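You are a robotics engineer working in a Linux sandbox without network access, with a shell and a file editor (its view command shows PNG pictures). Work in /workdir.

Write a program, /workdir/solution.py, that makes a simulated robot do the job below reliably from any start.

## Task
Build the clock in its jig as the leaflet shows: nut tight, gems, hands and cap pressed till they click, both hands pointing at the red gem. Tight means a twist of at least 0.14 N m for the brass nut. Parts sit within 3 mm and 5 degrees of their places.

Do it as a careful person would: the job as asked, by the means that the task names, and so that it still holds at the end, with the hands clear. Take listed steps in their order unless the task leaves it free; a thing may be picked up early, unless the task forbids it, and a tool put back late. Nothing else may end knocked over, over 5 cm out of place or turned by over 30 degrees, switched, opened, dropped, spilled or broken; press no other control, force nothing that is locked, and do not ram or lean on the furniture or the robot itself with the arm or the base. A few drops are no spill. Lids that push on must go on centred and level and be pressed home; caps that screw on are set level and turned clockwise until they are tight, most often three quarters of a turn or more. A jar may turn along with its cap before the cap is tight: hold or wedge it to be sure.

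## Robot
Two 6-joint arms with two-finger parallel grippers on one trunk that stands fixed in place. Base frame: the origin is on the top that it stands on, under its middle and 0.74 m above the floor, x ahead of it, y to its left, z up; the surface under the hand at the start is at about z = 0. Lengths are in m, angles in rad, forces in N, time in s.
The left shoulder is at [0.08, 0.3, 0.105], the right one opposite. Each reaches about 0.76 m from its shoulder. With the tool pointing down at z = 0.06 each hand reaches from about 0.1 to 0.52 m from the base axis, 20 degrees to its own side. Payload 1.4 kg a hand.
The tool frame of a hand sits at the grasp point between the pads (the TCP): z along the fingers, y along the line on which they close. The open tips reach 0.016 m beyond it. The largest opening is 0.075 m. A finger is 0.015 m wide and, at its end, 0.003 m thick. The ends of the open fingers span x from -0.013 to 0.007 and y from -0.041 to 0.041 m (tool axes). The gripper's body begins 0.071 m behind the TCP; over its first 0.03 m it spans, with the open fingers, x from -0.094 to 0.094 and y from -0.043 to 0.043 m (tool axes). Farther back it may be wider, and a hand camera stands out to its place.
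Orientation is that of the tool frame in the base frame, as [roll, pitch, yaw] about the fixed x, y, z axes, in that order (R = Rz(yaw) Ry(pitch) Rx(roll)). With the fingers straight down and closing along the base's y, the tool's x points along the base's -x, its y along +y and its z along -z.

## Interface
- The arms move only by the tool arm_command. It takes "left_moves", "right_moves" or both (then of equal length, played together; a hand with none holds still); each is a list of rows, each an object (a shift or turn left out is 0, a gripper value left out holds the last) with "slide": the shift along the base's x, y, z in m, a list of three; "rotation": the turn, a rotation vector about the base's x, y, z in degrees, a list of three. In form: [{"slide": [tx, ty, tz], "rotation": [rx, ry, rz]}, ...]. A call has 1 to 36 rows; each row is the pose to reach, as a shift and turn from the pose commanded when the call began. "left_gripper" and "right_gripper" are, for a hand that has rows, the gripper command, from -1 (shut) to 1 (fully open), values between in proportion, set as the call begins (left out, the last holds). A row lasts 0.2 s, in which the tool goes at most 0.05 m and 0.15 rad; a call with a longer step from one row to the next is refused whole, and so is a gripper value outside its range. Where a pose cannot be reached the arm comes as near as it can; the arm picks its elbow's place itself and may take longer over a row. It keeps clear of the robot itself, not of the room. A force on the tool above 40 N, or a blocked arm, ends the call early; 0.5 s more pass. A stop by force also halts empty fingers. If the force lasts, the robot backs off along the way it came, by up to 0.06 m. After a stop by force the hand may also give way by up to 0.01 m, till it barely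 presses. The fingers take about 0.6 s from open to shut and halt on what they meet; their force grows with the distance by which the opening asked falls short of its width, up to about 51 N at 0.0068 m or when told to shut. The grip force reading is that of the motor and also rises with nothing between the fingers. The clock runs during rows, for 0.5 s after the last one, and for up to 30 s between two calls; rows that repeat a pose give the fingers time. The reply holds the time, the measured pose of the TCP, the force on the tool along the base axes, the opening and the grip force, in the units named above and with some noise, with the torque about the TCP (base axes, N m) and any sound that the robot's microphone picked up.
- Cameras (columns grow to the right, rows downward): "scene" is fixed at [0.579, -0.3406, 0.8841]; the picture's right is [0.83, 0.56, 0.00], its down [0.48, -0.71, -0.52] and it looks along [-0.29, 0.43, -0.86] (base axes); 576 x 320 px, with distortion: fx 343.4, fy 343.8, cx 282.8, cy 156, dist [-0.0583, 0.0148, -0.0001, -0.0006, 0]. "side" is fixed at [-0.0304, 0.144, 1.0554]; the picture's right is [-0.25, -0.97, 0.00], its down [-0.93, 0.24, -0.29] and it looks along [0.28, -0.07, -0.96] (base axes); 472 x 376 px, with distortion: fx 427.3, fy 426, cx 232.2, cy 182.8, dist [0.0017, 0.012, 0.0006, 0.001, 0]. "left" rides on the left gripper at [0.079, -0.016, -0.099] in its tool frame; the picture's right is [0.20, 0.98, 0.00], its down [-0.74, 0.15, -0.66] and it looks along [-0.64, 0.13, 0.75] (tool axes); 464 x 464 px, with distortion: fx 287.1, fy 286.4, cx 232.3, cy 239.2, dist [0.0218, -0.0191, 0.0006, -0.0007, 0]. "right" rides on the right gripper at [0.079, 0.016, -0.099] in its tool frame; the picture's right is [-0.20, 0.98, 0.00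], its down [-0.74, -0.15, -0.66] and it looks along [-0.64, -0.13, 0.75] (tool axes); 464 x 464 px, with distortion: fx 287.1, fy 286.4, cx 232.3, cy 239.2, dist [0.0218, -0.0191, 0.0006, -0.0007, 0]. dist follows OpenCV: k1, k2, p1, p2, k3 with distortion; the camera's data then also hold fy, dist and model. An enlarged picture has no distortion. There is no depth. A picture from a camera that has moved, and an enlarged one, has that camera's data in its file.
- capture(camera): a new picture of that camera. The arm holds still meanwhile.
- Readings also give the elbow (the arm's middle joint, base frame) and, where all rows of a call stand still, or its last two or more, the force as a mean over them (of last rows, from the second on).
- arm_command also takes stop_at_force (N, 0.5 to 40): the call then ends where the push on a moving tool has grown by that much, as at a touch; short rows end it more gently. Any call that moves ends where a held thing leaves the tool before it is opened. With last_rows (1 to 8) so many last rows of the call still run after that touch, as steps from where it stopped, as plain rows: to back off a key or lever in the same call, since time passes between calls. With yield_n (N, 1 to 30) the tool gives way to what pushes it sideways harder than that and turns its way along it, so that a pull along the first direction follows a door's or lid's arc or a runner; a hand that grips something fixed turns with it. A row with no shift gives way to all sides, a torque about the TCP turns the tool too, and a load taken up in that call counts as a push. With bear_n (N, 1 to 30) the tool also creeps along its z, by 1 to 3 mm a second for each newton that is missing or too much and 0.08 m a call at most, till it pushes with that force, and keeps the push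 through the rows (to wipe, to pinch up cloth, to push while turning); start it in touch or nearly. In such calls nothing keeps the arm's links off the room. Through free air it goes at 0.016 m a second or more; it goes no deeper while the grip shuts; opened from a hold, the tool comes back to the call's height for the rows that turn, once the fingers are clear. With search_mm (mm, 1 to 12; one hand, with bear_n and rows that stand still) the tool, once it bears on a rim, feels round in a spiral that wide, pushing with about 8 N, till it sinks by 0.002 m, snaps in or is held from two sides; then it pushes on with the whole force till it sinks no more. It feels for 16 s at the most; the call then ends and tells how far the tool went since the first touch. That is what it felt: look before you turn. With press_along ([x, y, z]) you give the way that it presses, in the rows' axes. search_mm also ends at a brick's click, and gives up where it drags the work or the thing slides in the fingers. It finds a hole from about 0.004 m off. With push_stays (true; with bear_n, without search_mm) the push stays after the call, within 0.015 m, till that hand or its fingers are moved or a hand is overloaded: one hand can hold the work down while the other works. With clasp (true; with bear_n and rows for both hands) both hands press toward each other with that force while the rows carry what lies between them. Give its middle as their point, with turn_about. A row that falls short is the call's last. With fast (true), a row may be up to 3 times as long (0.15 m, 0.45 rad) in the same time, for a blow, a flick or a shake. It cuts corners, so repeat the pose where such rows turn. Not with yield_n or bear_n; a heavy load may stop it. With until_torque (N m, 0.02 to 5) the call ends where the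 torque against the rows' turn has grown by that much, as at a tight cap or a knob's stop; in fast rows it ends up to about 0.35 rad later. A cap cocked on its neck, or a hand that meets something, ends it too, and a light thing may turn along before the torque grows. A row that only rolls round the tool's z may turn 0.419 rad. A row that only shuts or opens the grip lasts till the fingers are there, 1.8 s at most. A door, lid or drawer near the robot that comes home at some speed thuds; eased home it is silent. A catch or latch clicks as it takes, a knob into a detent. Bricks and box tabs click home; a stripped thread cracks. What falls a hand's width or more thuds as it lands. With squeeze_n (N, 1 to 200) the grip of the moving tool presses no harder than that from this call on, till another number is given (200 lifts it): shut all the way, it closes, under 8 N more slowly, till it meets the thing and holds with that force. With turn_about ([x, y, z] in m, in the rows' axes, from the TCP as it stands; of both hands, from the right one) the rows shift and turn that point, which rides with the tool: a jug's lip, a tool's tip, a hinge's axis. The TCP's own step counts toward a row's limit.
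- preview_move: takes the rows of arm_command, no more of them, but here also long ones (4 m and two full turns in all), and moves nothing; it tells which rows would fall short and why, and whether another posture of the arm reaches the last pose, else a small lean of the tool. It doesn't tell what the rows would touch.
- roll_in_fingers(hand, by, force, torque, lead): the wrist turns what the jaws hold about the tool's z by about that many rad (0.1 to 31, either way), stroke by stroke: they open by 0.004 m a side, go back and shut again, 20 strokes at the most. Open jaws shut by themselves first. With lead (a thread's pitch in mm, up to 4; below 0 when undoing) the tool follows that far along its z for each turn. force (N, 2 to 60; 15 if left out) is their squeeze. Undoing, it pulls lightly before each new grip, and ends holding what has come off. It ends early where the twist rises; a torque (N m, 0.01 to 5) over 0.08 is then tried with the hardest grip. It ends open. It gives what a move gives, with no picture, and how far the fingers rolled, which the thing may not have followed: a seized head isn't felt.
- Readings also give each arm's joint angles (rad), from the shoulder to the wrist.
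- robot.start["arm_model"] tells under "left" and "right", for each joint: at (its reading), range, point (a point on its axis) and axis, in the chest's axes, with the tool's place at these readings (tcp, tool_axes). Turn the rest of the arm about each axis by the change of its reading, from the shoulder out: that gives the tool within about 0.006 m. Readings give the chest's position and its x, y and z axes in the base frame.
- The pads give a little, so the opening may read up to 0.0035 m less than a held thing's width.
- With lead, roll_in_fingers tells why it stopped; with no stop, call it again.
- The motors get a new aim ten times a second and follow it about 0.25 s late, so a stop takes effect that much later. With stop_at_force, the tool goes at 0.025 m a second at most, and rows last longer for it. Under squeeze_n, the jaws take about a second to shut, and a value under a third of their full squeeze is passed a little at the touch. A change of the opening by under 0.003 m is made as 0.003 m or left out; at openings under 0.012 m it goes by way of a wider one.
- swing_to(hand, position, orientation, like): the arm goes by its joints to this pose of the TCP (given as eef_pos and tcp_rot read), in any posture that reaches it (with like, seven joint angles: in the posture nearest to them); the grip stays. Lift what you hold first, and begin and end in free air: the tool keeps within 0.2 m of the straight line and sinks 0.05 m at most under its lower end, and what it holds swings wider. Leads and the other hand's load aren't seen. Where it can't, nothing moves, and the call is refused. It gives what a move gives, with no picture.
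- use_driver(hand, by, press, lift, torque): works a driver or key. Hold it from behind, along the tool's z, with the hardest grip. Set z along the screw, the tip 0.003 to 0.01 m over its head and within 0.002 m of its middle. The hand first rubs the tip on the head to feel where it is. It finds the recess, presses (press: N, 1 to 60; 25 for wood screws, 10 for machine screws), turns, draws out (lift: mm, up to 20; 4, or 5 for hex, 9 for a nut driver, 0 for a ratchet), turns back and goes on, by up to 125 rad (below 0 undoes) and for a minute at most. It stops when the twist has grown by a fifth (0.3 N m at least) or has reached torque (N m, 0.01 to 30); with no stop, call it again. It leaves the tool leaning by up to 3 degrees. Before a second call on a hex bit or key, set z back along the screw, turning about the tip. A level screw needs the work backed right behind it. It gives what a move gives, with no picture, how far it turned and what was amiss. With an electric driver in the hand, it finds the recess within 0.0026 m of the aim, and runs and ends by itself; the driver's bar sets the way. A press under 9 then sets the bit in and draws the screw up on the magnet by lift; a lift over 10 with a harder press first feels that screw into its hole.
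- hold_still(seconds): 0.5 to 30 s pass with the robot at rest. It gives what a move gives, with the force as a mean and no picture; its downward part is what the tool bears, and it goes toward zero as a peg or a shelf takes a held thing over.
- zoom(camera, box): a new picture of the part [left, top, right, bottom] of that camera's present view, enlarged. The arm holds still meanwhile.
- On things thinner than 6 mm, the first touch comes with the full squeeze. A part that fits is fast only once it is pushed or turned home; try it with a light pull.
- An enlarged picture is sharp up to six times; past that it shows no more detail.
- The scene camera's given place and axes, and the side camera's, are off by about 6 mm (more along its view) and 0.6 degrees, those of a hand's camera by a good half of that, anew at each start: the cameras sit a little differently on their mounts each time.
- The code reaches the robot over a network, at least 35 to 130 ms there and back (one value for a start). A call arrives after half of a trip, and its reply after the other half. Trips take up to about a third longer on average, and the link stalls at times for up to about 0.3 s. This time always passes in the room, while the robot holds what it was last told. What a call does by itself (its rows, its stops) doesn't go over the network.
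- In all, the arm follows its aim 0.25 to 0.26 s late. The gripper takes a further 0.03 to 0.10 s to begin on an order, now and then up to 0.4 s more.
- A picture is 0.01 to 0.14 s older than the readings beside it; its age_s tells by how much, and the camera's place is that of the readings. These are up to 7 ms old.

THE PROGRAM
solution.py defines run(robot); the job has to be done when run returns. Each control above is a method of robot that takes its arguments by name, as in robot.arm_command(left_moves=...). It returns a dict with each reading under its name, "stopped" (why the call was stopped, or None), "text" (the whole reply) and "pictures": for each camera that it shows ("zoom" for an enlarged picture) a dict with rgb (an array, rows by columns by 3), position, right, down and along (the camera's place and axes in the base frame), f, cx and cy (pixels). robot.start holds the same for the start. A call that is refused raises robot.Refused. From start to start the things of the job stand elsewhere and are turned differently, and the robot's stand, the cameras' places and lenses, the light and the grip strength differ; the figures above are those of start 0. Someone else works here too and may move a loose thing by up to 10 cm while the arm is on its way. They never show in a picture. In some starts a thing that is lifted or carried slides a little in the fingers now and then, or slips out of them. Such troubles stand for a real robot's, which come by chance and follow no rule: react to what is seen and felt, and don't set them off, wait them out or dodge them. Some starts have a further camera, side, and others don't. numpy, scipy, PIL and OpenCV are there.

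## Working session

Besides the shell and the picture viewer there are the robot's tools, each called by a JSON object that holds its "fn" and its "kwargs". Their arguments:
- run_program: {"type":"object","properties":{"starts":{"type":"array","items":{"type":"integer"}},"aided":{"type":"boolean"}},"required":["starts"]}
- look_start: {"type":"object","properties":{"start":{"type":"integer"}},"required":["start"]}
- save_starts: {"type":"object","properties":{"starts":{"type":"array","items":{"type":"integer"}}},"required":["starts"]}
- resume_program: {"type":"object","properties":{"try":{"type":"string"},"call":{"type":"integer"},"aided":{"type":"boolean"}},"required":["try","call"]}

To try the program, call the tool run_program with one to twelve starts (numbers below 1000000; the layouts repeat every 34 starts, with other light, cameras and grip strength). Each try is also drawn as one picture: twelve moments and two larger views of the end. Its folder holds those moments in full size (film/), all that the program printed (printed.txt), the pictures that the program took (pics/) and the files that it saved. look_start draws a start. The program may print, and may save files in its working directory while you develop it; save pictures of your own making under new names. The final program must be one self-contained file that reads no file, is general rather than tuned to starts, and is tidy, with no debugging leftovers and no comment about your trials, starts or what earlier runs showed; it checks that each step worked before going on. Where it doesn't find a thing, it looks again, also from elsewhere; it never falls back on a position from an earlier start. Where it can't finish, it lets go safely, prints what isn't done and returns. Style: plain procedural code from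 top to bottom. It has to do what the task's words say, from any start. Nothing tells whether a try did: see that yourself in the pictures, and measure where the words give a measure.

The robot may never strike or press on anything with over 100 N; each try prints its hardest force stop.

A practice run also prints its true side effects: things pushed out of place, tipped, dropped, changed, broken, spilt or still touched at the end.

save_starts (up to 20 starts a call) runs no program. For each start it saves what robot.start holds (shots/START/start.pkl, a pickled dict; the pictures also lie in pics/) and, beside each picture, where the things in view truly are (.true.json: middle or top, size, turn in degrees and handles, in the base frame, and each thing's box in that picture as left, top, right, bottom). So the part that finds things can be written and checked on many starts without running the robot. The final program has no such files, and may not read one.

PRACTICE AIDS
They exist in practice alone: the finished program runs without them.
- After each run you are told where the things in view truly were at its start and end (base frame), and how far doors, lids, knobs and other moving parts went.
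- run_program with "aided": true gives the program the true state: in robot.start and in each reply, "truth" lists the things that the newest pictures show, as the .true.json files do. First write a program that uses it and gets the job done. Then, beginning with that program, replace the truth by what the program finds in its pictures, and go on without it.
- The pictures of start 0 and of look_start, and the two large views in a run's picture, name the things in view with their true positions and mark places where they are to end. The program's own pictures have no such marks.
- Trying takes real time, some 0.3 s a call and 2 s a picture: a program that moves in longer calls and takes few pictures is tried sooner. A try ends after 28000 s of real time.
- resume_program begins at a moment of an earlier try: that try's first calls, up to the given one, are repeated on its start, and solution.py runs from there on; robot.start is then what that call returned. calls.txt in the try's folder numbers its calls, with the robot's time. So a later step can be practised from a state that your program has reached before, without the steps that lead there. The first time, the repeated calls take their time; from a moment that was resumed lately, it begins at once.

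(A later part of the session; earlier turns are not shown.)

```bash
cd /workdir && cat src/20_arm*
```

```text
# ---------------------------------------------------------------- the arms

ARM_BASE = {"left": np.array([0.06, 0.3, 0.0]), "right": np.array([0.06, -0.3, 0.0])}
PARKED_ELBOW = {"left": np.array([0.06, 0.205]), "right": np.array([0.06, -0.205])}
SHOULDER_OUT, SHOULDER_UP = 0.02, 0.105
LINKS, FOREARM_RISE = np.array([0.2640, 0.2522, 0.0740]), 1.8110
WRIST_IN_TOOL = np.array([-0.044, 0.0, -0.1663])
FINGERS_DOWN = np.diag([-1.0, 1.0, -1.0])
JOINT_LOW = np.array([-2.5, -1.536, 0.035, -1.536, -1.536, -2.059])
JOINT_HIGH = np.array([2.5, 2.059, 3.054, 1.536, 1.536, 2.059])
FULL_GAP = 0.075

robot = None
reading = {}
read_pose = {}
arm_error = {hand: np.zeros(12) for hand in HANDS}  # of the six joints, then the turn and shift of the arm's foot
trim = {hand: 0.0 for hand in HANDS}  # how much higher the tool is than that says, where it stands now
opening = {hand: FULL_GAP for hand in HANDS}
sounds = []


def partner(hand):
    return HANDS[1 - HANDS.index(hand)]


def forward(q):
    """The tool's pose from the arm's foot. q: bearing, shoulder, elbow, wrist pitch, swing, roll."""
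    rises = np.array([np.pi / 2 - q[1], FOREARM_RISE - q[1] - q[2], np.pi / 2 - q[1] - q[2] - q[3]])
    out, up = SHOULDER_OUT + LINKS @ np.cos(rises), SHOULDER_UP + LINKS @ np.sin(rises)
    R = turn(UP * q[0]) @ turn([0, q[1] + q[2] + q[3] - np.pi, 0]) @ turn([q[4], 0, 0]) @ turn(UP * q[5]) @ FINGERS_DOWN
    return pose(R, [out * np.cos(q[0]), out * np.sin(q[0]), up] - R @ WRIST_IN_TOOL)


def backward(T):
    """The joint angles for a pose from the arm's foot, and the room left before the elbow is nearly straight."""
    upper, fore, link = LINKS
    wrist = placed(T, WRIST_IN_TOOL)
    bearing = np.arctan2(wrist[1], wrist[0])
    R = turn(-UP * bearing) @ T[:3, :3] @ FINGERS_DOWN
    pitch, swing, roll = np.arctan2(R[0, 2], R[2, 2]), -np.arcsin(np.clip(R[1, 2], -1, 1)), np.arctan2(R[1, 0], R[1, 1])
    out = np.hypot(wrist[0], wrist[1]) - SHOULDER_OUT + link * np.sin(pitch)
    up = wrist[2] - SHOULDER_UP + link * np.cos(pitch)
    span = np.hypot(out, up)
    at_shoulder = np.arccos(np.clip((upper ** 2 + span ** 2 - fore ** 2) / (2 * upper * span), -1, 1))
    at_wrist = np.arccos(np.clip((fore ** 2 + span ** 2 - upper ** 2) / (2 * fore * span), -1, 1))
    shoulder = np.pi / 2 - np.arctan2(up, out) - at_shoulder
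    elbow = FOREARM_RISE - np.pi / 2 + at_shoulder + at_wrist
    stretch = at_shoulder + at_wrist - 0.3 - 10 * max(span - upper - fore, 0)
    return np.array([bearing, shoulder, elbow, pitch + np.pi - shoulder - elbow, swing, roll]), stretch


def foot_of(hand, error):
    return nudged(pose(None, ARM_BASE[hand]), error[6:])


def pose_at(hand, q):
    """Where the tool truly is when the motors stand at q."""
    return shifted(foot_of(hand, arm_error[hand]) @ forward(q + arm_error[hand][:6]), trim[hand] * UP)


def joints_for(hand, T):
    """The motor angles that put the tool at T, and the room left to a limit or to the other arm (below 0: out of reach)."""
    q, stretch = backward(inverse(foot_of(hand, arm_error[hand])) @ shifted(T, -trim[hand] * UP))
    q -= arm_error[hand][:6]
    apart = np.linalg.norm(placed(T, WRIST_IN_TOOL - 0.05 * UP)[:2] - PARKED_ELBOW[partner(hand)]) - 0.165
    return q, min(np.min(q - JOINT_LOW), np.min(JOINT_HIGH - q), stretch, 10 * apart)


def motor_angles(hand, read):
    return backward(shifted(read, -ARM_BASE[hand]))[0]


def as_read(hand, T):
    return shifted(forward(joints_for(hand, T)[0]), ARM_BASE[hand])


def take_readings(reply):
    reading.update({key: value for key, value in reply.items() if key.startswith(HANDS)})
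    for hand in HANDS:
        if hand + "_eef_pos" in reply:
            read_pose[hand] = pose(Rotation.from_euler("xyz", reply[hand + "_tcp_rot"]).as_matrix(), reply[hand + "_eef_pos"])


def tool(hand):
    return pose_at(hand, motor_angles(hand, read_pose[hand]))


def hand_turn(heading, lean=0.0, side=0.0):
    """Fingers down with the camera looking along heading, then leaned ahead and aside."""
    return turn(UP * heading) @ turn([side, 0, 0]) @ turn([0, -lean, 0]) @ FINGERS_DOWN


def call(control, **arguments):
    try:
        reply = getattr(robot, control)(**arguments)
    except robot.Refused as refusal:
        raise Trouble(f"{control} was refused: {refusal}")
    take_readings(reply)
    sounds.append(str(reply.get("heard")))
    return reply


def command(hand, steps, gap=None, **options):
    """One arm_command. Each step is a turn and a shift from the present pose."""
    rows = [{"rotation": (np.asarray(s[:3]) / DEG).tolist(), "slide": np.asarray(s[3:], float).tolist()} for s in steps]
    if gap is not None:
        opening[hand] = gap
        options[hand + "_gripper"] = float(np.clip(2 * gap / FULL_GAP - 1, -1, 1))
    reply = call("arm_command", **{hand + "_moves": rows}, **options)
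    if reply["stopped"] and not options.keys() & {"bear_n", "until_torque", "stop_at_force"}:
        raise Trouble(reply["stopped"])
    if "would meet" in reply["text"]:
        raise Trouble(f"the robot is in the way of its {hand} arm")
    return reply


def between(A, B, stride, twist):
    """Poses on the straight way from A to B, A left out."""
    d = difference(B, A)
    count = int(np.ceil(max(np.linalg.norm(d[3:]) / stride, np.linalg.norm(d[:3]) / twist, 1)))
    return [nudged(A, d * (i + 1) / count) for i in range(count)]


def follow(hand, poses, stride=0.04, rest=2, **options):
    """Takes the tool through these true poses."""
    way = [read_pose[hand]]
    for T in poses:
        way += between(way[-1], as_read(hand, T), stride, 0.38 if options.get("fast") else 0.13)
    way += way[-1:] * rest
    for first in range(0, len(way) - 1, 36):
        reply = command(hand, [difference(T, way[first]) for T in way[first + 1:first + 37]], **options)
        if reply["stopped"]:
            break
    return reply
```

```bash
cd /workdir && cat src/30_vision* src/35_table*
```

```text
# ---------------------------------------------------------------- pictures

# Hue and its spread in degrees; saturation where it starts, is full, and ends; brightness from and to (the table's is 1).
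COLOURS = {
    "red": (358, 13, 0.40, 0.65, 2, 0.2, 9), "pink": (340, 15, 0.12, 0.32, 0.7, 0.45, 9),
    "blue": (222, 18, 0.20, 0.50, 2, 0.15, 9), "green": (135, 30, 0.15, 0.45, 2, 0.1, 9),
    "purple": (282, 26, 0.15, 0.42, 2, 0.15, 9), "label": (108, 16, 0.30, 0.55, 2, 0.35, 9),
    "rubber": (5, 11, 0.45, 0.70, 2, 0.3, 9), "brass": (40, 14, 0.22, 0.82, 2, 0.15, 9),
    "steel": (0, 999, -1, 0, 0.27, 0.3, 9), "black": (0, 999, -1, 0, 0.4, 0, 0.55), "white": (0, 999, -1, 0, 0.22, 0.85, 9),
    "pine": (35, 10, 0.18, 0.32, 0.55, 0.4, 9), "oak": (29, 8, 0.40, 0.56, 0.78, 0.25, 9),
    "navy": (228, 25, 0.15, 0.40, 2, 0.1, 1.3), "yellow": (56, 14, 0.22, 0.50, 2, 0.4, 9),
    "orange": (29, 13, 0.30, 0.58, 2, 0.6, 9), "brown": (20, 13, 0.30, 0.55, 2, 0.1, 1.0),
}

mount_given = {}
mount_error = {hand: np.zeros(6) for hand in HANDS}
table_colour = {}


def camera_pose(picture):
    axes = np.array([picture["right"], picture["down"], picture["along"]], float).T
    return pose(Rotation.from_matrix(axes).as_matrix(), picture["position"])


def mount(hand):
    return nudged(np.eye(4), mount_error[hand]) @ mount_given[hand]


def view_of(camera, picture):
    view = Record(camera=camera, raw=picture["rgb"].astype(np.float32), given=camera_pose(picture),
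                  K=np.array([[picture["f"], 0, picture["cx"]], [0, picture.get("fy", picture["f"]), picture["cy"]], [0, 0, 1]]),
                  dist=np.array(picture.get("dist", np.zeros(5)), float), gap=reading.get(camera + "_finger_gap"))
    return refreshed(view)


def refreshed(view):
    """Applies what is known by now of the arm, the camera's mount and its colour cast."""
    view.rgb = view.raw / table_colour.get(view.camera, np.float32(130))
    view.T, view.gripper = view.given, []
    if view.camera in HANDS:
        view.q = motor_angles(view.camera, view.given @ inverse(mount_given[view.camera]))
        view.tool = pose_at(view.camera, view.q)
        view.T = view.tool @ mount(view.camera)
        view.gripper = gripper_shape(view.gap)
    view.eye = view.T[:3, 3]
    return view


def project(view, points):
    local = (np.asarray(points, float) - view.eye) @ view.T[:3, :3]
    flat = local[..., :2] / np.maximum(local[..., 2:], 1e-3)
    x, y = flat[..., 0], flat[..., 1]
    k1, k2, p1, p2 = view.dist[:4]
    r2 = np.minimum(x * x + y * y, 2.0)
    grow = 1 + k1 * r2 + k2 * r2 * r2
    bent = np.stack([x * grow + 2 * p1 * x * y + p2 * (r2 + 2 * x * x), y * grow + 2 * p2 * x * y + p1 * (r2 + 2 * y * y)], -1)
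    return bent * view.K.diagonal()[:2] + view.K[:2, 2]


def on_plane(view, pixels, z):
    flat = cv2.undistortPoints(np.asarray(pixels, float).reshape(-1, 1, 2), view.K, view.dist).reshape(-1, 2)
    rays = np.c_[flat, np.ones(len(flat))] @ view.T[:3, :3].T
    return view.eye + rays * ((z - view.eye[2]) / np.minimum(rays[:, 2:], -1e-3))


def pixel_size(view, point):
    return max((point - view.eye) @ view.T[:3, 2], 0.02) / view.K[0, 0]


def sample(view, pixels):
    pixels = pixels.astype(np.float32)
    return cv2.remap(view.rgb, pixels[..., 0], pixels[..., 1], cv2.INTER_LINEAR, borderMode=cv2.BORDER_REPLICATE)


def likeness(rgb, colour, window=(1, 99)):
    """From 0 to 1: how well each pixel has this colour. Pale is what is whiter than its surroundings in the window."""
    if colour == "pale":
        tone = np.log(rgb.min(-1) + 0.05).astype(np.float32)
        return np.clip((tone - cv2.morphologyEx(tone, cv2.MORPH_OPEN, np.ones(window, np.uint8)) - 0.08) / 0.25, 0, 1)
    hue, spread, faint, full, vivid, dark, bright = COLOURS[colour]
    h, s, v = np.moveaxis(cv2.cvtColor(np.ascontiguousarray(rgb, np.float32), cv2.COLOR_RGB2HSV), -1, 0)
    v = np.log(np.maximum(v, 0.01))
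    margins = [(spread - np.abs((h - hue + 180) % 360 - 180)) / 6, (s - faint) / (full - faint) - 0.5, (vivid - s) / 0.12,
               (v - float(np.log(dark + 0.002))) / 0.5, (float(np.log(bright)) - v) / 0.5]
    return np.clip(np.min(margins, axis=0) + 0.5, 0, 1)


def blocked(eye, points, solids, margin=0.0, reach=1.0):
    """Which of the lines of sight from the eye to the points meet one of the solids."""
    hit = np.zeros(len(points), bool)
    for piece in solids:
        if piece.planes is not None:
            rate = (points - eye) @ piece.planes[:, :3].T + 1e-15
            crossing = (margin - piece.planes[:, 3] - piece.planes[:, :3] @ eye) / rate
            hit |= np.where(rate < 0, crossing, 0).max(1) < np.minimum(np.where(rate > 0, crossing, 9).min(1), reach)
    return hit


def in_sight(view, points, margin=0.7 * MM):
    pixels = project(view, points)
    seen = np.all((pixels > 2) & (pixels < np.array(view.rgb.shape[1::-1]) - 3), axis=1)
    if view.gripper:
        back = inverse(view.tool)
        seen[seen] = ~blocked(placed(back, view.eye), placed(back, points[seen]), view.gripper, margin)
    return seen


# ---------------------------------------------------------------- fitting a shape to a picture

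def outline_of(view, shape, T, count=300):
    """Points on the edges of the shape that face the camera, with their outward normals in the picture and colours."""
    eye = placed(inverse(T), view.eye)
    loops = []
    for piece in shape:
        corners = piece.points
        if piece.planes is not None:
            corners = corners[cv2.convexHull(project(view, placed(T, corners)).astype(np.float32), clockwise=True, returnPoints=False)[:, 0]]
        elif eye[2] < corners[0, 2]:
            continue
        corners = np.r_[corners, corners[:1]]
        loops.append((piece, corners, np.r_[0, np.cumsum(np.linalg.norm(np.diff(corners, axis=0), axis=1))]))
    spacing = max(sum(way[-1] for _, _, way in loops) / count, 1.5 * pixel_size(view, T[:3, 3]))
    points, normals, colours = [], [], []
    for piece, corners, way in loops:
        at = np.arange(min(spacing, way[-1]) / 2, way[-1], spacing)
        here, ahead = (np.stack([np.interp(s, way, c) for c in corners.T], 1) for s in (at, at + 0.01 * MM))
        others = [other for other in shape if other is not piece]
        free = ~blocked(eye, here, others, -0.1 * MM)
        if piece.colour:
            free &= ~blocked(eye, here, [other for other in others if other.colour == piece.colour and piece.planes is not None], 0.1 * MM, 9)
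        along = unit(project(view, placed(T, ahead[free])) - project(view, placed(T, here[free])))
        points.append(placed(T, here[free]))
        normals.append(along[:, ::-1] * [-1, 1])
        colours += [piece.colour or ""] * free.sum()
    return np.concatenate(points), np.concatenate(normals), np.array(colours)


def grid(reach, step):
    """Shifts within reach along each axis."""
    axes = [np.arange(-np.floor(r / step + 0.01), np.floor(r / step + 0.01) + 1) * step for r in reach]
    return np.stack(np.meshgrid(*axes), -1).reshape(-1, 3)


def open_pixels(view):
    """1 where the picture shows something other than the gripper."""
    mask = np.ones(view.rgb.shape[:2], np.uint8)
    for piece in view.gripper:
        cv2.fillConvexPoly(mask, cv2.convexHull(project(view, placed(view.tool, piece.points)).round().astype(np.int32)), 0)
    return cv2.erode(mask, np.ones((5, 5), np.uint8))


def match(view, shape, starts, shifts, step, count=120):
    """Tries each start with each shift. For each start: how well the colours fill the outline, and the best pose."""
    width = max(0.7 * step / pixel_size(view, starts[0][:3, 3]), 1.0)
    visible = open_pixels(view).astype(np.float32)
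    maps = {colour: cv2.GaussianBlur(likeness(view.rgb, colour), (0, 0), 0.5 * width) for colour in {piece.colour for piece in shape} - {None}}
    found = []
    for T in starts:
        points, normals, colours = outline_of(view, shape, T, count)
        total, seen = 0.0, 0.0
        for colour in set(colours) - {""}:
            pixels = project(view, points[colours == colour] + shifts[:, None]).astype(np.float32)
            across = (normals[colours == colour] * width).astype(np.float32)
            inner, outer, shown = (cv2.remap(image, at, None, cv2.INTER_LINEAR) for image, at in
                                   ((maps[colour], pixels - across), (maps[colour], pixels + across), (visible, pixels)))
            total, seen = total + np.sum((inner - outer) * shown, axis=1), seen + shown.sum(1)
        score = total / np.maximum(seen, 0.6 * np.sum(colours != ""))
        found.append((score.max(), shifted(T, shifts[score.argmax()])))
    return sorted(found, key=lambda entry: -entry[0])


def seek_edges(view, pixels, normals, colours, reach):
    """How far along each normal the picture's edge lies, within reach, and from 0 to 1 how clear it is."""
    step = max(reach / 8, 0.5)
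    half, side = max(int(round(0.9 / step)), 1), 6
    offsets = np.arange(-int(reach / step) - 1 - side, int(reach / step) + 2 + side) * step
    lines = pixels[:, None] + normals[:, None] * offsets[:, None]
    rgb = np.mean([sample(view, lines + k * step * normals[:, None, ::-1] * [-1, 1]) for k in (-1, 0, 1)], axis=0)
    tone = np.log(rgb + 0.12)
    tone -= 0.6 * tone.mean(-1, keepdims=True)
    score = np.linalg.norm(np.roll(tone, half, 1) - np.roll(tone, -half, 1), axis=-1)[:, side:-side]
    weight = np.full(score.shape, 0.7)
    for colour in set(colours) - {""}:
        like = likeness(rgb[colours == colour], colour)
        fall = np.mean([np.roll(like, k, 1) - np.roll(like, -k, 1) for k in range(half, side + 1)], axis=0)[:, side:-side]
        weight[colours == colour] = np.clip(0.15 + 1.7 * fall, 0.02, 1)
    offsets, rows = offsets[side:-side], np.arange(len(score))
    peaks = (score[:, 1:-1] >= score[:, :-2]) & (score[:, 1:-1] >= score[:, 2:])
    strength = (score / (score + 0.08) * weight)[:, 1:-1] * peaks
    best = np.argmax(strength * np.exp(-0.7 * (offsets[1:-1] / reach) ** 2), axis=1)
    before, peak, after = (score[rows, best + i] for i in range(3))
    fraction = np.clip(0.5 * (after - before) / (2 * peak - before - after + 1e-9), -0.5, 0.5)
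    return offsets[best + 1] + fraction * step, np.clip(1.6 * strength[rows, best], 0, 1)


def fit(views, shape, start, slack, reach, axes=np.eye(3), count=300, expected=None, size_doubt=0.0):
    """Moves the shape from start till its edges lie on those in the views.

    slack: how far (rad and m, about and along the axes) it may lie from the expected pose, or else from start.
    reach: how far edges are sought at first. The result's quality runs from 0 to 1.
    """
    prior = np.eye(8)  # the last two unknowns are how much blur swells all outlines, and how much larger the thing looks than it is
    prior[:6, :6] = np.kron(np.eye(2), axes.T) / np.asarray(slack)[:, None]
    T = start
    for scale in (1, 1, 0.6, 0.4, 0.25, 0.15, 0.1, 0.1):
        rows, misses, weights, spans = [], [], [], []
        for view in views:
            points, normals, colours = outline_of(view, shape, T, count)
            seen = in_sight(view, points)
            if seen.sum() < 8:
                continue
            points, normals, colours = points[seen], normals[seen], colours[seen]
            pixels = project(view, points)
            size = pixel_size(view, T[:3, 3])
            span = max(scale * reach / size, 1.5, 0.6 * MM / size)
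            miss, clear = seek_edges(view, pixels, normals, colours, span)
            slope = np.stack([np.sum((project(view, points + 1e-5 * e) - pixels) * normals, 1) for e in np.eye(3)], 1) / 1e-5
            noise = max(0.7, 0.12 * MM / size)
            arms = points - T[:3, 3]
            swell = np.full(len(slope), max(0.2, 0.1 * MM / size))
            rows.append(np.c_[np.cross(arms, slope), slope, swell, size_doubt * np.sum(arms * slope, axis=1)] / noise)
            misses.append(miss / noise)
            weights.append(clear)
            spans.append(np.full(len(miss), span / noise))
        if not rows:
            return Record(T=start, quality=0.0, knowledge=np.zeros((6, 6)))
        rows, misses, weights, spans = (np.concatenate(part) for part in (rows, misses, weights, spans))
        move, pull = np.zeros(8), prior.T @ prior @ np.r_[difference(start if expected is None else expected, T), 0, 0]
        for _ in range(4):
            trust = weights / (1 + ((misses - rows @ move) / (0.35 * spans)) ** 2)
            knowledge = rows.T @ (rows * trust[:, None])
            move = np.linalg.solve(knowledge + prior.T @ prior, rows.T @ (trust * misses) + pull)
        T = nudged(T, move)
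    return Record(T=T, quality=float(np.mean(trust)), knowledge=knowledge[:6, :6])


# ---------------------------------------------------------------- calibration

fixes = []


def find_fingers(views):
    """Sets the camera's place on its hand by where the finger tips show."""
    shifts = []
    for view in views:
        tips, T, bare = view.gripper[:2], view.tool, Record(**{**vars(view), "gripper": []})
        start = match(bare, tips, [T], grid([0.010, 0.010, 0.020], 2 * MM) @ view.T[:3, :3].T, 2 * MM)[0][1]
        found = fit([bare], tips, start, [1e-4] * 3 + [0.01] * 3, 2.5 * MM)
        if found.quality > 0.45:
            shifts.append((inverse(found.T) @ T)[:3, 3])
    if not shifts:
        raise Trouble(f"the {views[0].camera} camera does not show the fingers")
    mount_error[views[0].camera][3:] += np.median(shifts, axis=0)


def add_fix(view, thing, found):
    """Keeps where a view showed a thing that lies level at a known height."""
    spread = [0.2 * DEG] * 3 + [1 * MM + 0.003 * np.linalg.norm(found.T[:3, 3] - view.eye)] * 3
    covariance = 6 * np.linalg.inv(found.knowledge + np.eye(6)) + np.diag(spread) ** 2
    fixes.append(Record(hand=view.camera, q=view.q, thing=thing,
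                        seen=inverse(view.T) @ found.T, weight=np.linalg.inv(np.linalg.cholesky(covariance))))


def calibrate():
    """Finds the errors of the arms and the tilts of their cameras with which all fixes agree, and where the things then lie."""
    seen = list({id(fix.thing): fix.thing for fix in fixes}.values())
    index = {id(thing): 30 + 3 * i for i, thing in enumerate(seen)}
    likely = np.tile(np.r_[[2.5 * DEG] * 6, [0.8 * DEG] * 2, 0.1 * DEG, [4 * MM] * 3, [0.3 * DEG] * 3], 2)

    def place(x, thing):
        i = index[id(thing)]
        return level([x[i], x[i + 1], thing.T[2, 3]], x[i + 2])

    def misses(x):
        errors = {hand: x[15 * i:15 * i + 15] for i, hand in enumerate(HANDS)}
        feet = {hand: foot_of(hand, errors[hand][:12]) for hand in HANDS}
        mounts = {hand: pose(turn(errors[hand][12:]), mount_error[hand][3:]) @ mount_given[hand] for hand in HANDS}
        shown = np.array([feet[fix.hand] @ forward(fix.q + errors[fix.hand][:6]) @ mounts[fix.hand] @ fix.seen for fix in fixes])
        meant = np.array([place(x, fix.thing) for fix in fixes])
        apart = np.c_[turn_of(shown[:, :3, :3] @ meant[:, :3, :3].transpose(0, 2, 1)), (shown - meant)[:, :3, 3]]
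        return np.concatenate([x[:30] / likely] + [fix.weight @ d for fix, d in zip(fixes, apart)])

    if not fixes:
        return
    x = np.concatenate([np.r_[arm_error[hand], mount_error[hand][:3]] for hand in HANDS] + [[*thing.T[:2, 3], yaw_of(thing.T)] for thing in seen])
    for loss in ("soft_l1", "cauchy"):
        x = least_squares(misses, x, loss=loss, f_scale=2.0, x_scale=0.01, max_nfev=15, ftol=1e-4).x
    for i, hand in enumerate(HANDS):
        arm_error[hand], mount_error[hand][:3] = x[15 * i:15 * i + 12], x[15 * i + 12:15 * i + 15]
    for thing in seen:
        thing.T = place(x, thing)
    return misses(x)[30:].reshape(-1, 6)


# ---------------------------------------------------------------- what lies on the table, as a map of heights

MAP_CORNER, MAP_CELLS = np.array([-0.2, -0.9]), (1100, 1800)
POSTS = [(-32, 81), (-32, 31), (-32, -19), (-32, -69), (28, 86), (28, -14)]
ROBOT_FEET = [lathe(None, (52, 0), (52, 30)), lathe(None, (35, 0), (35, 400)),
              *[piece for y in (300, -300) for piece in (prism(None, oblong(20, 100, y - 102, y + 102), 0, 5), lathe(None, (48, 0), (48, 200), at=(60, y)))]]
# What stands with a thing without being part of its shape. The leaflet leans behind the jig, the lantern kit stands to its right.
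AROUND = {
    "base": [prism(None, oblong(-14, 14, -116, 116), 0, 8),
             *[prism(None, oblong(185 + 0.3 * z, 400, -190, 290), 0, z + 20) for z in range(0, 300, 20)],
             prism(None, oblong(-80, 400, -900, -425), 0, 18), prism(None, oblong(-70, 400, -900, -440), 0, 135), prism(None, oblong(110, 400, -900, -440), 0, 175)],
    "board": [lathe(None, (6, 8), (6, 18), at=at) for at in POSTS],
}

things = []


def all_of(kind):
    return [thing for thing in things if thing.kind == kind]


def loose(*kinds):
    return [thing for thing in things if thing.kind in kinds and not thing.fixed]


def all_but(thing):
    return [rest for rest in things if rest is not thing]


def the(kind):
    if not all_of(kind):
        raise Trouble(f"the {kind} was not found")
    return all_of(kind)[0]


def note(kind, T):
    things.append(Record(kind=kind, T=T, fixed=False, tried=[]))
    return things[-1]


def forget(thing):
    things[:] = all_but(thing)


def cells(points):
    return np.clip(np.round((np.asarray(points)[..., :2] - MAP_CORNER) / MM), 0, np.array(MAP_CELLS) - 1).astype(np.int32)


def height_map(among, widen=0.0):
    """The greatest height over each square mm, with every outline widened."""
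    bodies = [piece.points for piece in ROBOT_FEET] + [
        placed(thing.T, piece.points) for thing in among for piece in SHAPES[thing.kind] + AROUND.get(thing.kind, []) if piece.planes is not None]
    heights = np.zeros(MAP_CELLS, np.float32)
    for points in sorted(bodies, key=lambda points: points[:, 2].max()):
        outline = cv2.convexHull(cells(points)[:, ::-1].copy())
        cv2.fillConvexPoly(heights, outline, points[:, 2].max())
        if widen:
            cv2.polylines(heights, [outline], True, points[:, 2].max(), int(2 * widen / MM))
    return heights


def height_at(heights, points):
    at = cells(points)
    return heights[at[..., 0], at[..., 1]]
```

```bash
cd /workdir && cat src/37_moving* src/40_survey* src/45_small*
```

```text
# ---------------------------------------------------------------- moving clear of things

SHOULDER = np.eye(6)[1]
LIFTS = (0, 0.06, 0.12, 0.2, 0.3, 0.45)
lenses = {}


def corners_of(kind):
    return np.concatenate([piece.points for piece in SHAPES[kind]])


def gripper_points(gap):
    """Points on the finger ends and on the rest of the gripper, in the tool frame."""
    half = gap / 2 / MM
    ends = [(x, side * (half + y), z) for z, heel, thick in ((16, -6, 3), (9, -11.6, 4.2), (2, -17.3, 5.4), (-11.3, -28, 7.7))
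            for x in np.linspace(heel, 6.5, 4) for y in (0, thick) for side in (1, -1)]
    rest = [(x, side * (half + y), z) for x, y, z in ((-53, 13, -35), (-23, 15, -35), (7, 17, -35), (7, 27, -58), (-23, 20, -58), (-53, 13, -58), (-94, 4, -62))
            for side in (1, -1)]
    rest += [(x, side * y, z) for x, y in ((-94, 25), (-70, 43), (-44, 43), (-18, 43), (8, 43), (45, 20)) for side in (1, 0, -1) for z in (-71, -86, -101)]
    rest += [(x, y, z) for x in (78, 95, 112) for y in (-33, 0, 33) for z in (-98, -115, -132)]
    rest += [(x, y, z) for x in (-82, -63, -44, -25, -6) for y in (-40, 0, 40) for z in (-120, -140, -160, -180, -200)]
    return np.array(ends) * MM, np.array(rest) * MM


def clearance(heights, points):
    return np.min(points[..., 2] - height_at(heights, points))


def room_around(among):
    return Record(fine=height_map(among, 1.5 * MM), wide=height_map(among, 10 * MM))


def fits(room, T, gap):
    ends, rest = gripper_points(gap)
    return clearance(room.fine, placed(T, ends)) > 0.3 * MM and clearance(room.wide, placed(T, rest)) > 4 * MM


def joint_way(hand, corners, step=0.09):
    way = []
    for a, b in zip(corners, corners[1:]):
        count = int(np.ceil(np.abs(b - a).max() / step))
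        way += [pose_at(hand, a + (b - a) * (i + 1) / count) for i in range(count)]
        way += way[-1:]
    return way


def travel(hand, T, held=None):
    """Goes to T by the joints, lifted at the shoulder as far as it takes to pass over everything."""
    trim[hand] = 0.0
    first, last = joints_for(hand, tool(hand))[0], joints_for(hand, T)[0]
    points = np.concatenate(gripper_points(opening[hand]) + ((placed(held.inside, corners_of(held.thing.kind)),) if held else ()))
    heights = height_map([thing for thing in things if not held or thing is not held.thing], 15 * MM)
    best = (-np.inf, None)
    for up, down in sorted(((a, b) for a in LIFTS for b in LIFTS), key=sum):
        corners = [first, first - up * SHOULDER, last - down * SHOULDER, last]
        clear = min(clearance(heights, placed(step, points)) for step in [pose_at(hand, corners[1])] + joint_way(hand, corners[1:3], 0.04))
        best = max(best, (clear, corners), key=lambda entry: entry[0])
        if clear > 15 * MM:
            break
    follow(hand, joint_way(hand, best[1]) or [T])


def settle(hand, T, aside, height):
    """Takes up what the soft joints leave undone. Every move scatters a little, so it asks less with each try."""
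    for moves in range(10):
        miss = difference(T, tool(hand))
        if np.linalg.norm(miss / [3 * DEG, 3 * DEG, 3 * DEG, aside, aside, height]) < 1.1 ** moves:
            return True
        if moves > 2 and np.linalg.norm(miss[3:]) > 12 * MM:
            raise Trouble(f"the {hand} hand does not get to its aim")
        follow(hand, [T], 0.01)
        if np.linalg.norm(reading[hand + "_contact_force"]) > 20:
            raise Trouble(f"something is in the way of the {hand} hand")
    return False


def park(hand):
    q = np.array([90 * DEG if hand == "left" else -90 * DEG, -0.45, 2.0, 1.35, 0, 0])
    if np.abs(joints_for(hand, tool(hand))[0] - q).max() > 0.2:
        travel(hand, pose_at(hand, q))


def bearing_of(hand, point):
    return np.arctan2(*(point - ARM_BASE[hand])[1::-1])


def viewpoint(hand, point, room, distance=0.22, aside=0.0):
    """A tool pose from which the hand's camera sees the point clear of the fingers, or None."""
    poses = []
    for lean in np.arange(-10, 61, 10) * DEG:
        for heading in np.arange(-100, 101, 20) * DEG:
            for away in np.array([1, 0.85, 1.2, 1.4]) * distance:
                R = hand_turn(bearing_of(hand, point) + heading, lean)
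                T = pose(R, point - R @ placed(mount(hand), away * unit(np.array([0, -0.4, 1]))))
                poses.append((abs(heading - aside) + 1.5 * abs(lean) + 2 * abs(away / distance - 1), T))
    for _, T in sorted(poses, key=lambda entry: entry[0]):
        if joints_for(hand, T)[1] > 0.06 and fits(room, shifted(T, -0.02 * UP), FULL_GAP):
            return T
    return None


def take(hand, box=None):
    picture = call("capture", camera=hand)["pictures"][hand] if box is None else call("zoom", camera=hand, box=box)["pictures"]["zoom"]
    read_pose[hand] = camera_pose(picture) @ inverse(mount_given[hand])
    return view_of(hand, picture)


def close_up(hand, point, radius):
    """An enlarged picture of what lies within radius of the point."""
    lens, size = lenses[hand], lenses[hand].size
    lens.T = tool(hand) @ mount(hand)
    lens.eye = lens.T[:3, 3]
    half = int(np.clip(radius / pixel_size(lens, point), size.min() / 12, size.min() / 2))
    middle = np.clip(project(lens, point), half, size - half).astype(int)
    return take(hand, [int(edge) for edge in (*(middle - half), *(middle + half))])


# ---------------------------------------------------------------- finding the large things

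# Colour by which it is first spotted, height of that colour, height of its foot, turns to try in degrees.
LARGE = {
    "dial": ("yellow", 0.034, PEDESTAL_TOP, range(0, 30, 6)),
    "base": ("oak", BASE_TOP, 0.0, range(-18, 19, 6)),
    "tray": ("pine", TRAY_TOP, 0.0, range(-90, 90, 9)),
    "board": ("pine", BOARD_TOP, 0.0, range(-45, 46, 6)),
}
ROUGH, LEVEL = [6 * DEG] * 3 + [0.03] * 3, [1 * DEG, 1 * DEG, 6 * DEG, 0.01, 0.01, 4 * MM]


def learn_colour_cast(views):
    """Takes the grey of the table as white."""
    pixels = np.concatenate([view.raw[:len(view.raw) // (3 if view.gripper else 1):3, ::3].reshape(-1, 3) for view in views])
    pixels = pixels[pixels.max(1) > np.percentile(pixels.max(1), 30)] + 1
    grey = np.median(pixels[np.ptp(pixels, axis=1) < 0.25 * pixels.max(1)], axis=0)
    for _ in range(2):
        grey = np.median(pixels[np.ptp(np.log(pixels / grey), axis=1) < 0.1], axis=0)
    table_colour[views[0].camera] = grey.astype(np.float32)


def patches(view, colour, z, least, most, sureness=0.6):
    """The middles of the patches of this colour that show between least and most square mm if they lie at height z."""
    mask = (likeness(view.rgb, colour, (25, 25)) > sureness) * open_pixels(view)
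    _, _, stats, middles = cv2.connectedComponentsWithStats(mask)
    keep = np.nonzero(stats[1:, 4] > 3)[0] + 1
    points = on_plane(view, middles[keep], z) if len(keep) else []
    return [p for p, count in zip(points, stats[keep, 4]) if least < count * (pixel_size(view, p) / MM) ** 2 < most
            and -0.03 < p[0] < 0.6 and np.linalg.norm(p - view.eye) < (0.65 if view.gripper else 1.5)]


def share_in_sight(view, shape, T):
    return np.mean(in_sight(view, outline_of(view, shape, T, 100)[0]))


def twelve_o_clock(view, T):
    """The dial's pose with x toward its white triangle, or None where that doesn't show."""
    turns = [T @ level((0, 0, 0), hour * np.pi / 6) for hour in range(12)]
    spots = np.array([placed(t, [[56 * MM, 0, 4 * MM]])[0] for t in turns])
    white = sample(view, project(view, spots)[None])[0].min(1) * in_sight(view, spots)
    best, second = np.argsort(-white)[:2]
    return turns[best] if white[best] > max(0.7, 1.7 * white[second]) else None


def fit_large(view, kind, starts, slack, reach):
    found = max((fit([view], SHAPES[kind], T, slack, reach) for T in starts), key=lambda f: f.quality)
    return found if found.quality > (0.4 if kind == "dial" else 0.5) and share_in_sight(view, SHAPES[kind], found.T) > 0.55 else None


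def refind(view, kind, T, slack, reach):
    """Looks for the thing within reach of T."""
    if (T[:3, 3] - view.eye) @ view.T[:3, 2] < 0.05 or share_in_sight(view, SHAPES[kind], T) < 0.45:
        return None
    if reach < 10 * MM:
        return fit_large(view, kind, [T], slack, reach)
    starts = [T @ level([0, 0, z * slack[5]], a * DEG) for z in (-0.7, 0, 0.7) for a in (-7, 0, 7)]
    ranked = match(view, SHAPES[kind], starts, grid([reach, reach, 0], reach / 6), reach / 6)
    return fit_large(view, kind, [T for _, T in ranked[:3]], slack, reach / 2.5)


def spot_large(view, kind, slack, taken):
    """Looks for the thing anywhere in the view where the map of heights is not taken."""
    colour, top, foot, turns = LARGE[kind]
    results = []
    for seed in patches(view, colour, top, 900, 50000):
        if height_at(taken, seed) == 0:
            starts = [level([*seed[:2], foot], a * DEG) for a in turns]
            score, best = match(view, SHAPES[kind], starts, grid([0.07, 0.07, 0], 0.01), 0.01, 80)[0]
            results.append(score > 0.15 and height_at(taken, best[:3, 3]) == 0 and refind(view, kind, best, slack, 0.03))
    found = max(filter(None, results), key=lambda f: f.quality, default=None)
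    if found and kind == "dial":
        T = twelve_o_clock(view, found.T)
        found = None if T is None else fit_large(view, kind, [T], slack, 2 * MM)
    return found


def flat_at(T, z):
    return level([*T[:2, 3], z], yaw_of(T))


def find_large(views, kind, slack):
    """Notes the thing where most of the views show it."""
    taken = height_map(things)
    sightings = [(view, found) for view in views if (found := spot_large(view, kind, slack, taken))]
    groups = [[(view, other) for view, other in sightings if np.linalg.norm((found.T - other.T)[:2, 3]) < 2 * slack[3]
               and abs(wrap(yaw_of(found.T) - yaw_of(other.T))) < 15 * DEG] for _, found in sightings]
    if groups:
        group = max(groups, key=lambda group: sum(found.quality ** 3 for _, found in group))
        thing = note(kind, flat_at(max(group, key=lambda entry: entry[1].quality)[1].T, LARGE[kind][2]))
        for view, found in group:
            add_fix(view, thing, found)
        calibrate()


def take_bearings(views, reaches):
    """Calibrates the arms on the large things in these views."""
    for reach in reaches:
        fixes.clear()
        for view in map(refreshed, views):
            for thing in things:
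                slack = [2 * DEG] * 3 + [0.01] * 3 if reach < 10 * MM else [4 * DEG] * 3 + [0.02] * 3
                found = thing.kind in LARGE and refind(view, thing.kind, thing.T, slack, reach)
                if found:
                    add_fix(view, thing, found)
        calibrate()
    for view in views:
        refreshed(view)


# ---------------------------------------------------------------- finding the small parts

GEMS = ("red gem", "blue gem", "green gem", "pink gem", "gem")  # the last is one whose colour does not show
POINTED = ("movement", "hour hand", "minute hand")
# Colour by which a part is first spotted, least and most square mm of it, tilts in degrees at which the part may rest.
SMALL = {
    "movement": ("label", 150, 1000, [0]),
    "rubber washer": ("rubber", 200, 700, [0]),
    "steel washer": ("steel", 100, 500, [0]),
    "hour hand": ("black", 150, 900, [0]),
    "minute hand": ("pale", 150, 900, [0]),
    "cap": ("purple", 12, 200, [0, 90, 125, 180]),
    **{kind: (kind.split()[0], 12, 300, [0, 31, 90, 118, 134, 180]) for kind in GEMS[:4]},
    "nut": ("brass", 130, 700, [0]),
    "gem": ("brass", 60, 400, [90, 118, 134, 180]),
}


def waist(kind):
    """The middle of the band by which the part is gripped, in its own frame."""
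    return UP * {"movement": 25, "rubber washer": 2, "steel washer": 1}.get(kind, 4) * MM


def centre(thing):
    return placed(thing.T, waist(thing.kind))


def floor_map():
    return height_map([thing for thing in things if thing.kind not in SMALL])


def waist_height(kind, rotation, floor):
    """How high the waist of the part is when it rests on the floor."""
    in_hole = kind in GEMS and rotation[2, 2] > 0.97 and floor > BOARD_TOP + MM
    return floor + rotation[2] @ waist(kind) - (0 if in_hole else np.min(corners_of(kind) @ rotation[2]))


def by_waist(kind, rotation, point):
    return pose(rotation, point - rotation @ waist(kind))


def ways_to_rest(view, kind, point, floors):
    """The poses in which the part may lie on the line of sight to the point."""
    under = height_at(floors, point + grid([5 * MM, 5 * MM, 0], 5 * MM))
    floor = float(np.median(under) if kind in GEMS + ("cap", "movement") else under.max())
    turns = [turn(UP * yaw * DEG) @ turn([0, tilt * DEG, 0]) for tilt in SMALL[kind][3]
             for yaw in range(0, 360, 8 if kind in POINTED else 20 if tilt % 180 else 360)]
    return [by_waist(kind, R, on_plane(view, project(view, point), waist_height(kind, R, floor))[0]) for R in turns]


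def overlay(view, kind, starts, reach):
    """Slides a drawing of each start over the picture. For each: the share of it that its colours fill, and the pose there."""
    middle, span = placed(starts[0], waist(kind)), np.linalg.norm(corners_of(kind) - waist(kind), axis=1).max()
    size = pixel_size(view, middle)
    zoom = size / max(span / 26, reach / 60)
    half, slide = int(1.3 * span / size * zoom) + 4, int(reach / size * zoom) + 1
    offsets = np.arange(-half - slide, half + slide + 1) / zoom
    pixels = (project(view, middle) + np.stack(np.meshgrid(offsets, offsets), -1)).astype(np.float32)
    rgb = cv2.remap(cv2.GaussianBlur(view.rgb, (0, 0), 0.4 / min(zoom, 1)), pixels, None, cv2.INTER_LINEAR, borderMode=cv2.BORDER_REPLICATE)
    counts = cv2.remap(open_pixels(view), pixels, None, cv2.INTER_NEAREST)
    colours = sorted({piece.colour for piece in SHAPES[kind]} - {None})
    likes = [likeness(rgb, colour, (11, 11)) for colour in colours]
    glare = np.clip(rgb.min(-1) - 2, -1, 0)
    votes = [np.clip(4 * (like - min(np.median(like * counts), 0.5)) - 1, glare, 1) * counts for like in likes]
    results = []
    for T in starts:
        drawing, anchor = np.zeros((2 * half + 1, 2 * half + 1), np.uint8), placed(T, waist(kind))
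        from_above = (view.eye - anchor) @ T[:3, 2] > 0
        for piece in SHAPES[kind] if from_above else [piece for piece in SHAPES[kind][::-1] if piece.planes is not None]:
            corners = ((project(view, placed(T, piece.points)) - project(view, anchor)) * zoom * 0.97 + half) * 16
            cv2.fillConvexPoly(drawing, cv2.convexHull(corners.astype(np.int32)), (colours + [None]).index(piece.colour) + 1, cv2.LINE_8, 4)
        total = 0
        for i, vote in enumerate(votes):
            region = (drawing == i + 1).astype(np.float32)
            ring = cv2.dilate(region, np.ones((5, 5), np.uint8)) - region
            total = total + cv2.matchTemplate(vote, region, cv2.TM_CCORR) - cv2.matchTemplate(np.maximum(vote, 0), ring, cv2.TM_CCORR)
        best = np.array(np.unravel_index(total.argmax(), total.shape)[::-1])
        results.append((total.max(), np.sum((drawing > 0) & (drawing <= len(colours))), shifted(T, view.T[:3, :2] @ (best - slide) * size / zoom)))
    area = np.mean([area for _, area, _ in results])
    return sorted(((total / area, T) for total, _, T in results), key=lambda entry: -entry[0])


def grounded(view, found, floors):
    """The found pose, slid along the line of sight onto the likeliest floor."""
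    point, R = centre(found), found.T[:3, :3]
    doubt = 2 * MM + 10 * pixel_size(view, point)
    options = []
    for floor in np.unique(height_at(floors, point + grid([0.024, 0.024, 0], 3 * MM))):
        moved = on_plane(view, project(view, point), waist_height(found.kind, R, floor))[0]
        over = np.any(height_at(floors, moved + grid([3 * MM, 3 * MM, 0], 3 * MM)) == floor)
        options.append((((moved[2] - point[2]) / doubt) ** 2 + 12 * (not over) - min(floor, 0.05) / (6 * MM), moved))
    return by_waist(found.kind, R, min(options, key=lambda option: option[0])[1])


def fit_small(view, kind, T, slack, reach, axes=np.eye(3), expected=None, size_doubt=0.01):
    """Fits the part about its waist. The score tells how well its colours fill its outline."""
    offset = pose(None, waist(kind))
    shape = [Record(colour=piece.colour, points=piece.points - waist(kind),
                    planes=None if piece.planes is None else piece.planes @ offset) for piece in SHAPES[kind]]
    found = fit([view], shape, T @ offset, slack, reach, axes, 200, None if expected is None else expected @ offset, size_doubt)
    found.T, found.kind = found.T @ inverse(offset), kind
    found.score = overlay(view, kind, [found.T], 0)[0][0]
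    return found


def gem_colour(view, T):
    """The kind of the gem at T by the colour of as much of its dome as shows."""
    dome = np.concatenate([circle(r * MM, z * MM) for r, z in ((7.1, 9.6), (6.2, 11.4), (4.6, 13), (2, 13.4))])
    points = placed(T, dome[~blocked(placed(inverse(T), view.eye), dome, SHAPES["gem"], -0.05 * MM)])
    points = points[in_sight(view, points)]
    if len(points) < 4:
        return "gem"
    rgb = sample(view, project(view, points)[None])
    shares = [likeness(rgb, colour).mean() for colour in ("red", "blue", "green", "pink")]
    return GEMS[int(np.argmax(shares + [0.25]))]


def locate(view, kind, starts, reach, floors):
    """The best fit of a resting part that lies within reach of one of these poses, or None. sunk: how far under its floor it seems."""
    ranked = overlay(view, kind, starts, reach)
    if ranked[0][0] < 0.12:
        return None
    sharp = pixel_size(view, starts[0][:3, 3]) < 0.35 * MM
    tilt = 4 * DEG if sharp and kind not in POINTED else 0.5 * DEG
    slack = [tilt, tilt, 10 * DEG] + [4 * MM if sharp else 1 * MM] * 3
    found = max((fit_small(view, kind, T, slack, (2.2 if kind in POINTED else 1.5) * MM, size_doubt=0.005) for _, T in ranked[:3 if sharp else 1]),
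                key=lambda found: found.quality + found.score)
    resting = grounded(view, found, floors)
    slack = [0.3 * tilt, 0.3 * tilt, 10 * DEG, 8 * MM, 8 * MM, (2.5 if sharp else 1) * MM]
    found = fit_small(view, kind, found.T if sharp else resting, slack, 1.2 * MM, expected=resting, size_doubt=0.01 if sharp else 0.025)
    found.sunk = (resting - found.T)[2] @ [*waist(kind), 1]
    if kind in GEMS:
        found.kind = gem_colour(view, found.T)
    least = 0.25 if kind in GEMS[:4] + ("cap",) else 0.45
    return found if found.quality > least and found.score > 0.15 and share_in_sight(view, SHAPES[kind], found.T) > (0.5 if sharp else 0.7) else None


def noted_near(view, point, radius):
    """Whether a part is already noted close to the line of sight to the point."""
    ray = unit(point - view.eye)
    return any(np.linalg.norm(np.cross(placed(thing.T, piece.points.mean(0)) - view.eye, ray)) < radius
               for thing in things if thing.kind in SMALL for piece in SHAPES[thing.kind])


def find_small(views, fallen=()):
    """Notes the parts that the views show, going by the clearest sightings first. Only the fallen kinds are sought on the clock."""
    floors = floor_map()
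    seeds = [(kind == "gem", pixel_size(view, seed) / unit(view.eye - seed)[2], view, kind, seed) for view in views
             for kind, (colour, least, most, _) in SMALL.items() if kind in GEMS or not all_of(kind)
             for seed in patches(view, colour, 0.016, least, most) if pixel_size(view, seed) < 1.15 * MM]
    for _, _, view, kind, seed in sorted(seeds, key=lambda entry: entry[:2]):
        highest = 0.05 if kind in fallen else 0.02
        if kind not in GEMS and all_of(kind) or height_at(floors, seed) > highest or noted_near(view, seed, 11 * MM):
            continue
        found = locate(view, kind, ways_to_rest(view, kind, seed, floors), 0.036 if kind in POINTED else 0.007, floors)
        if found and found.T[2, 3] < highest + 0.015 and not noted_near(view, centre(found), 9 * MM):
            note(found.kind, shifted(found.T, found.sunk * UP))
```

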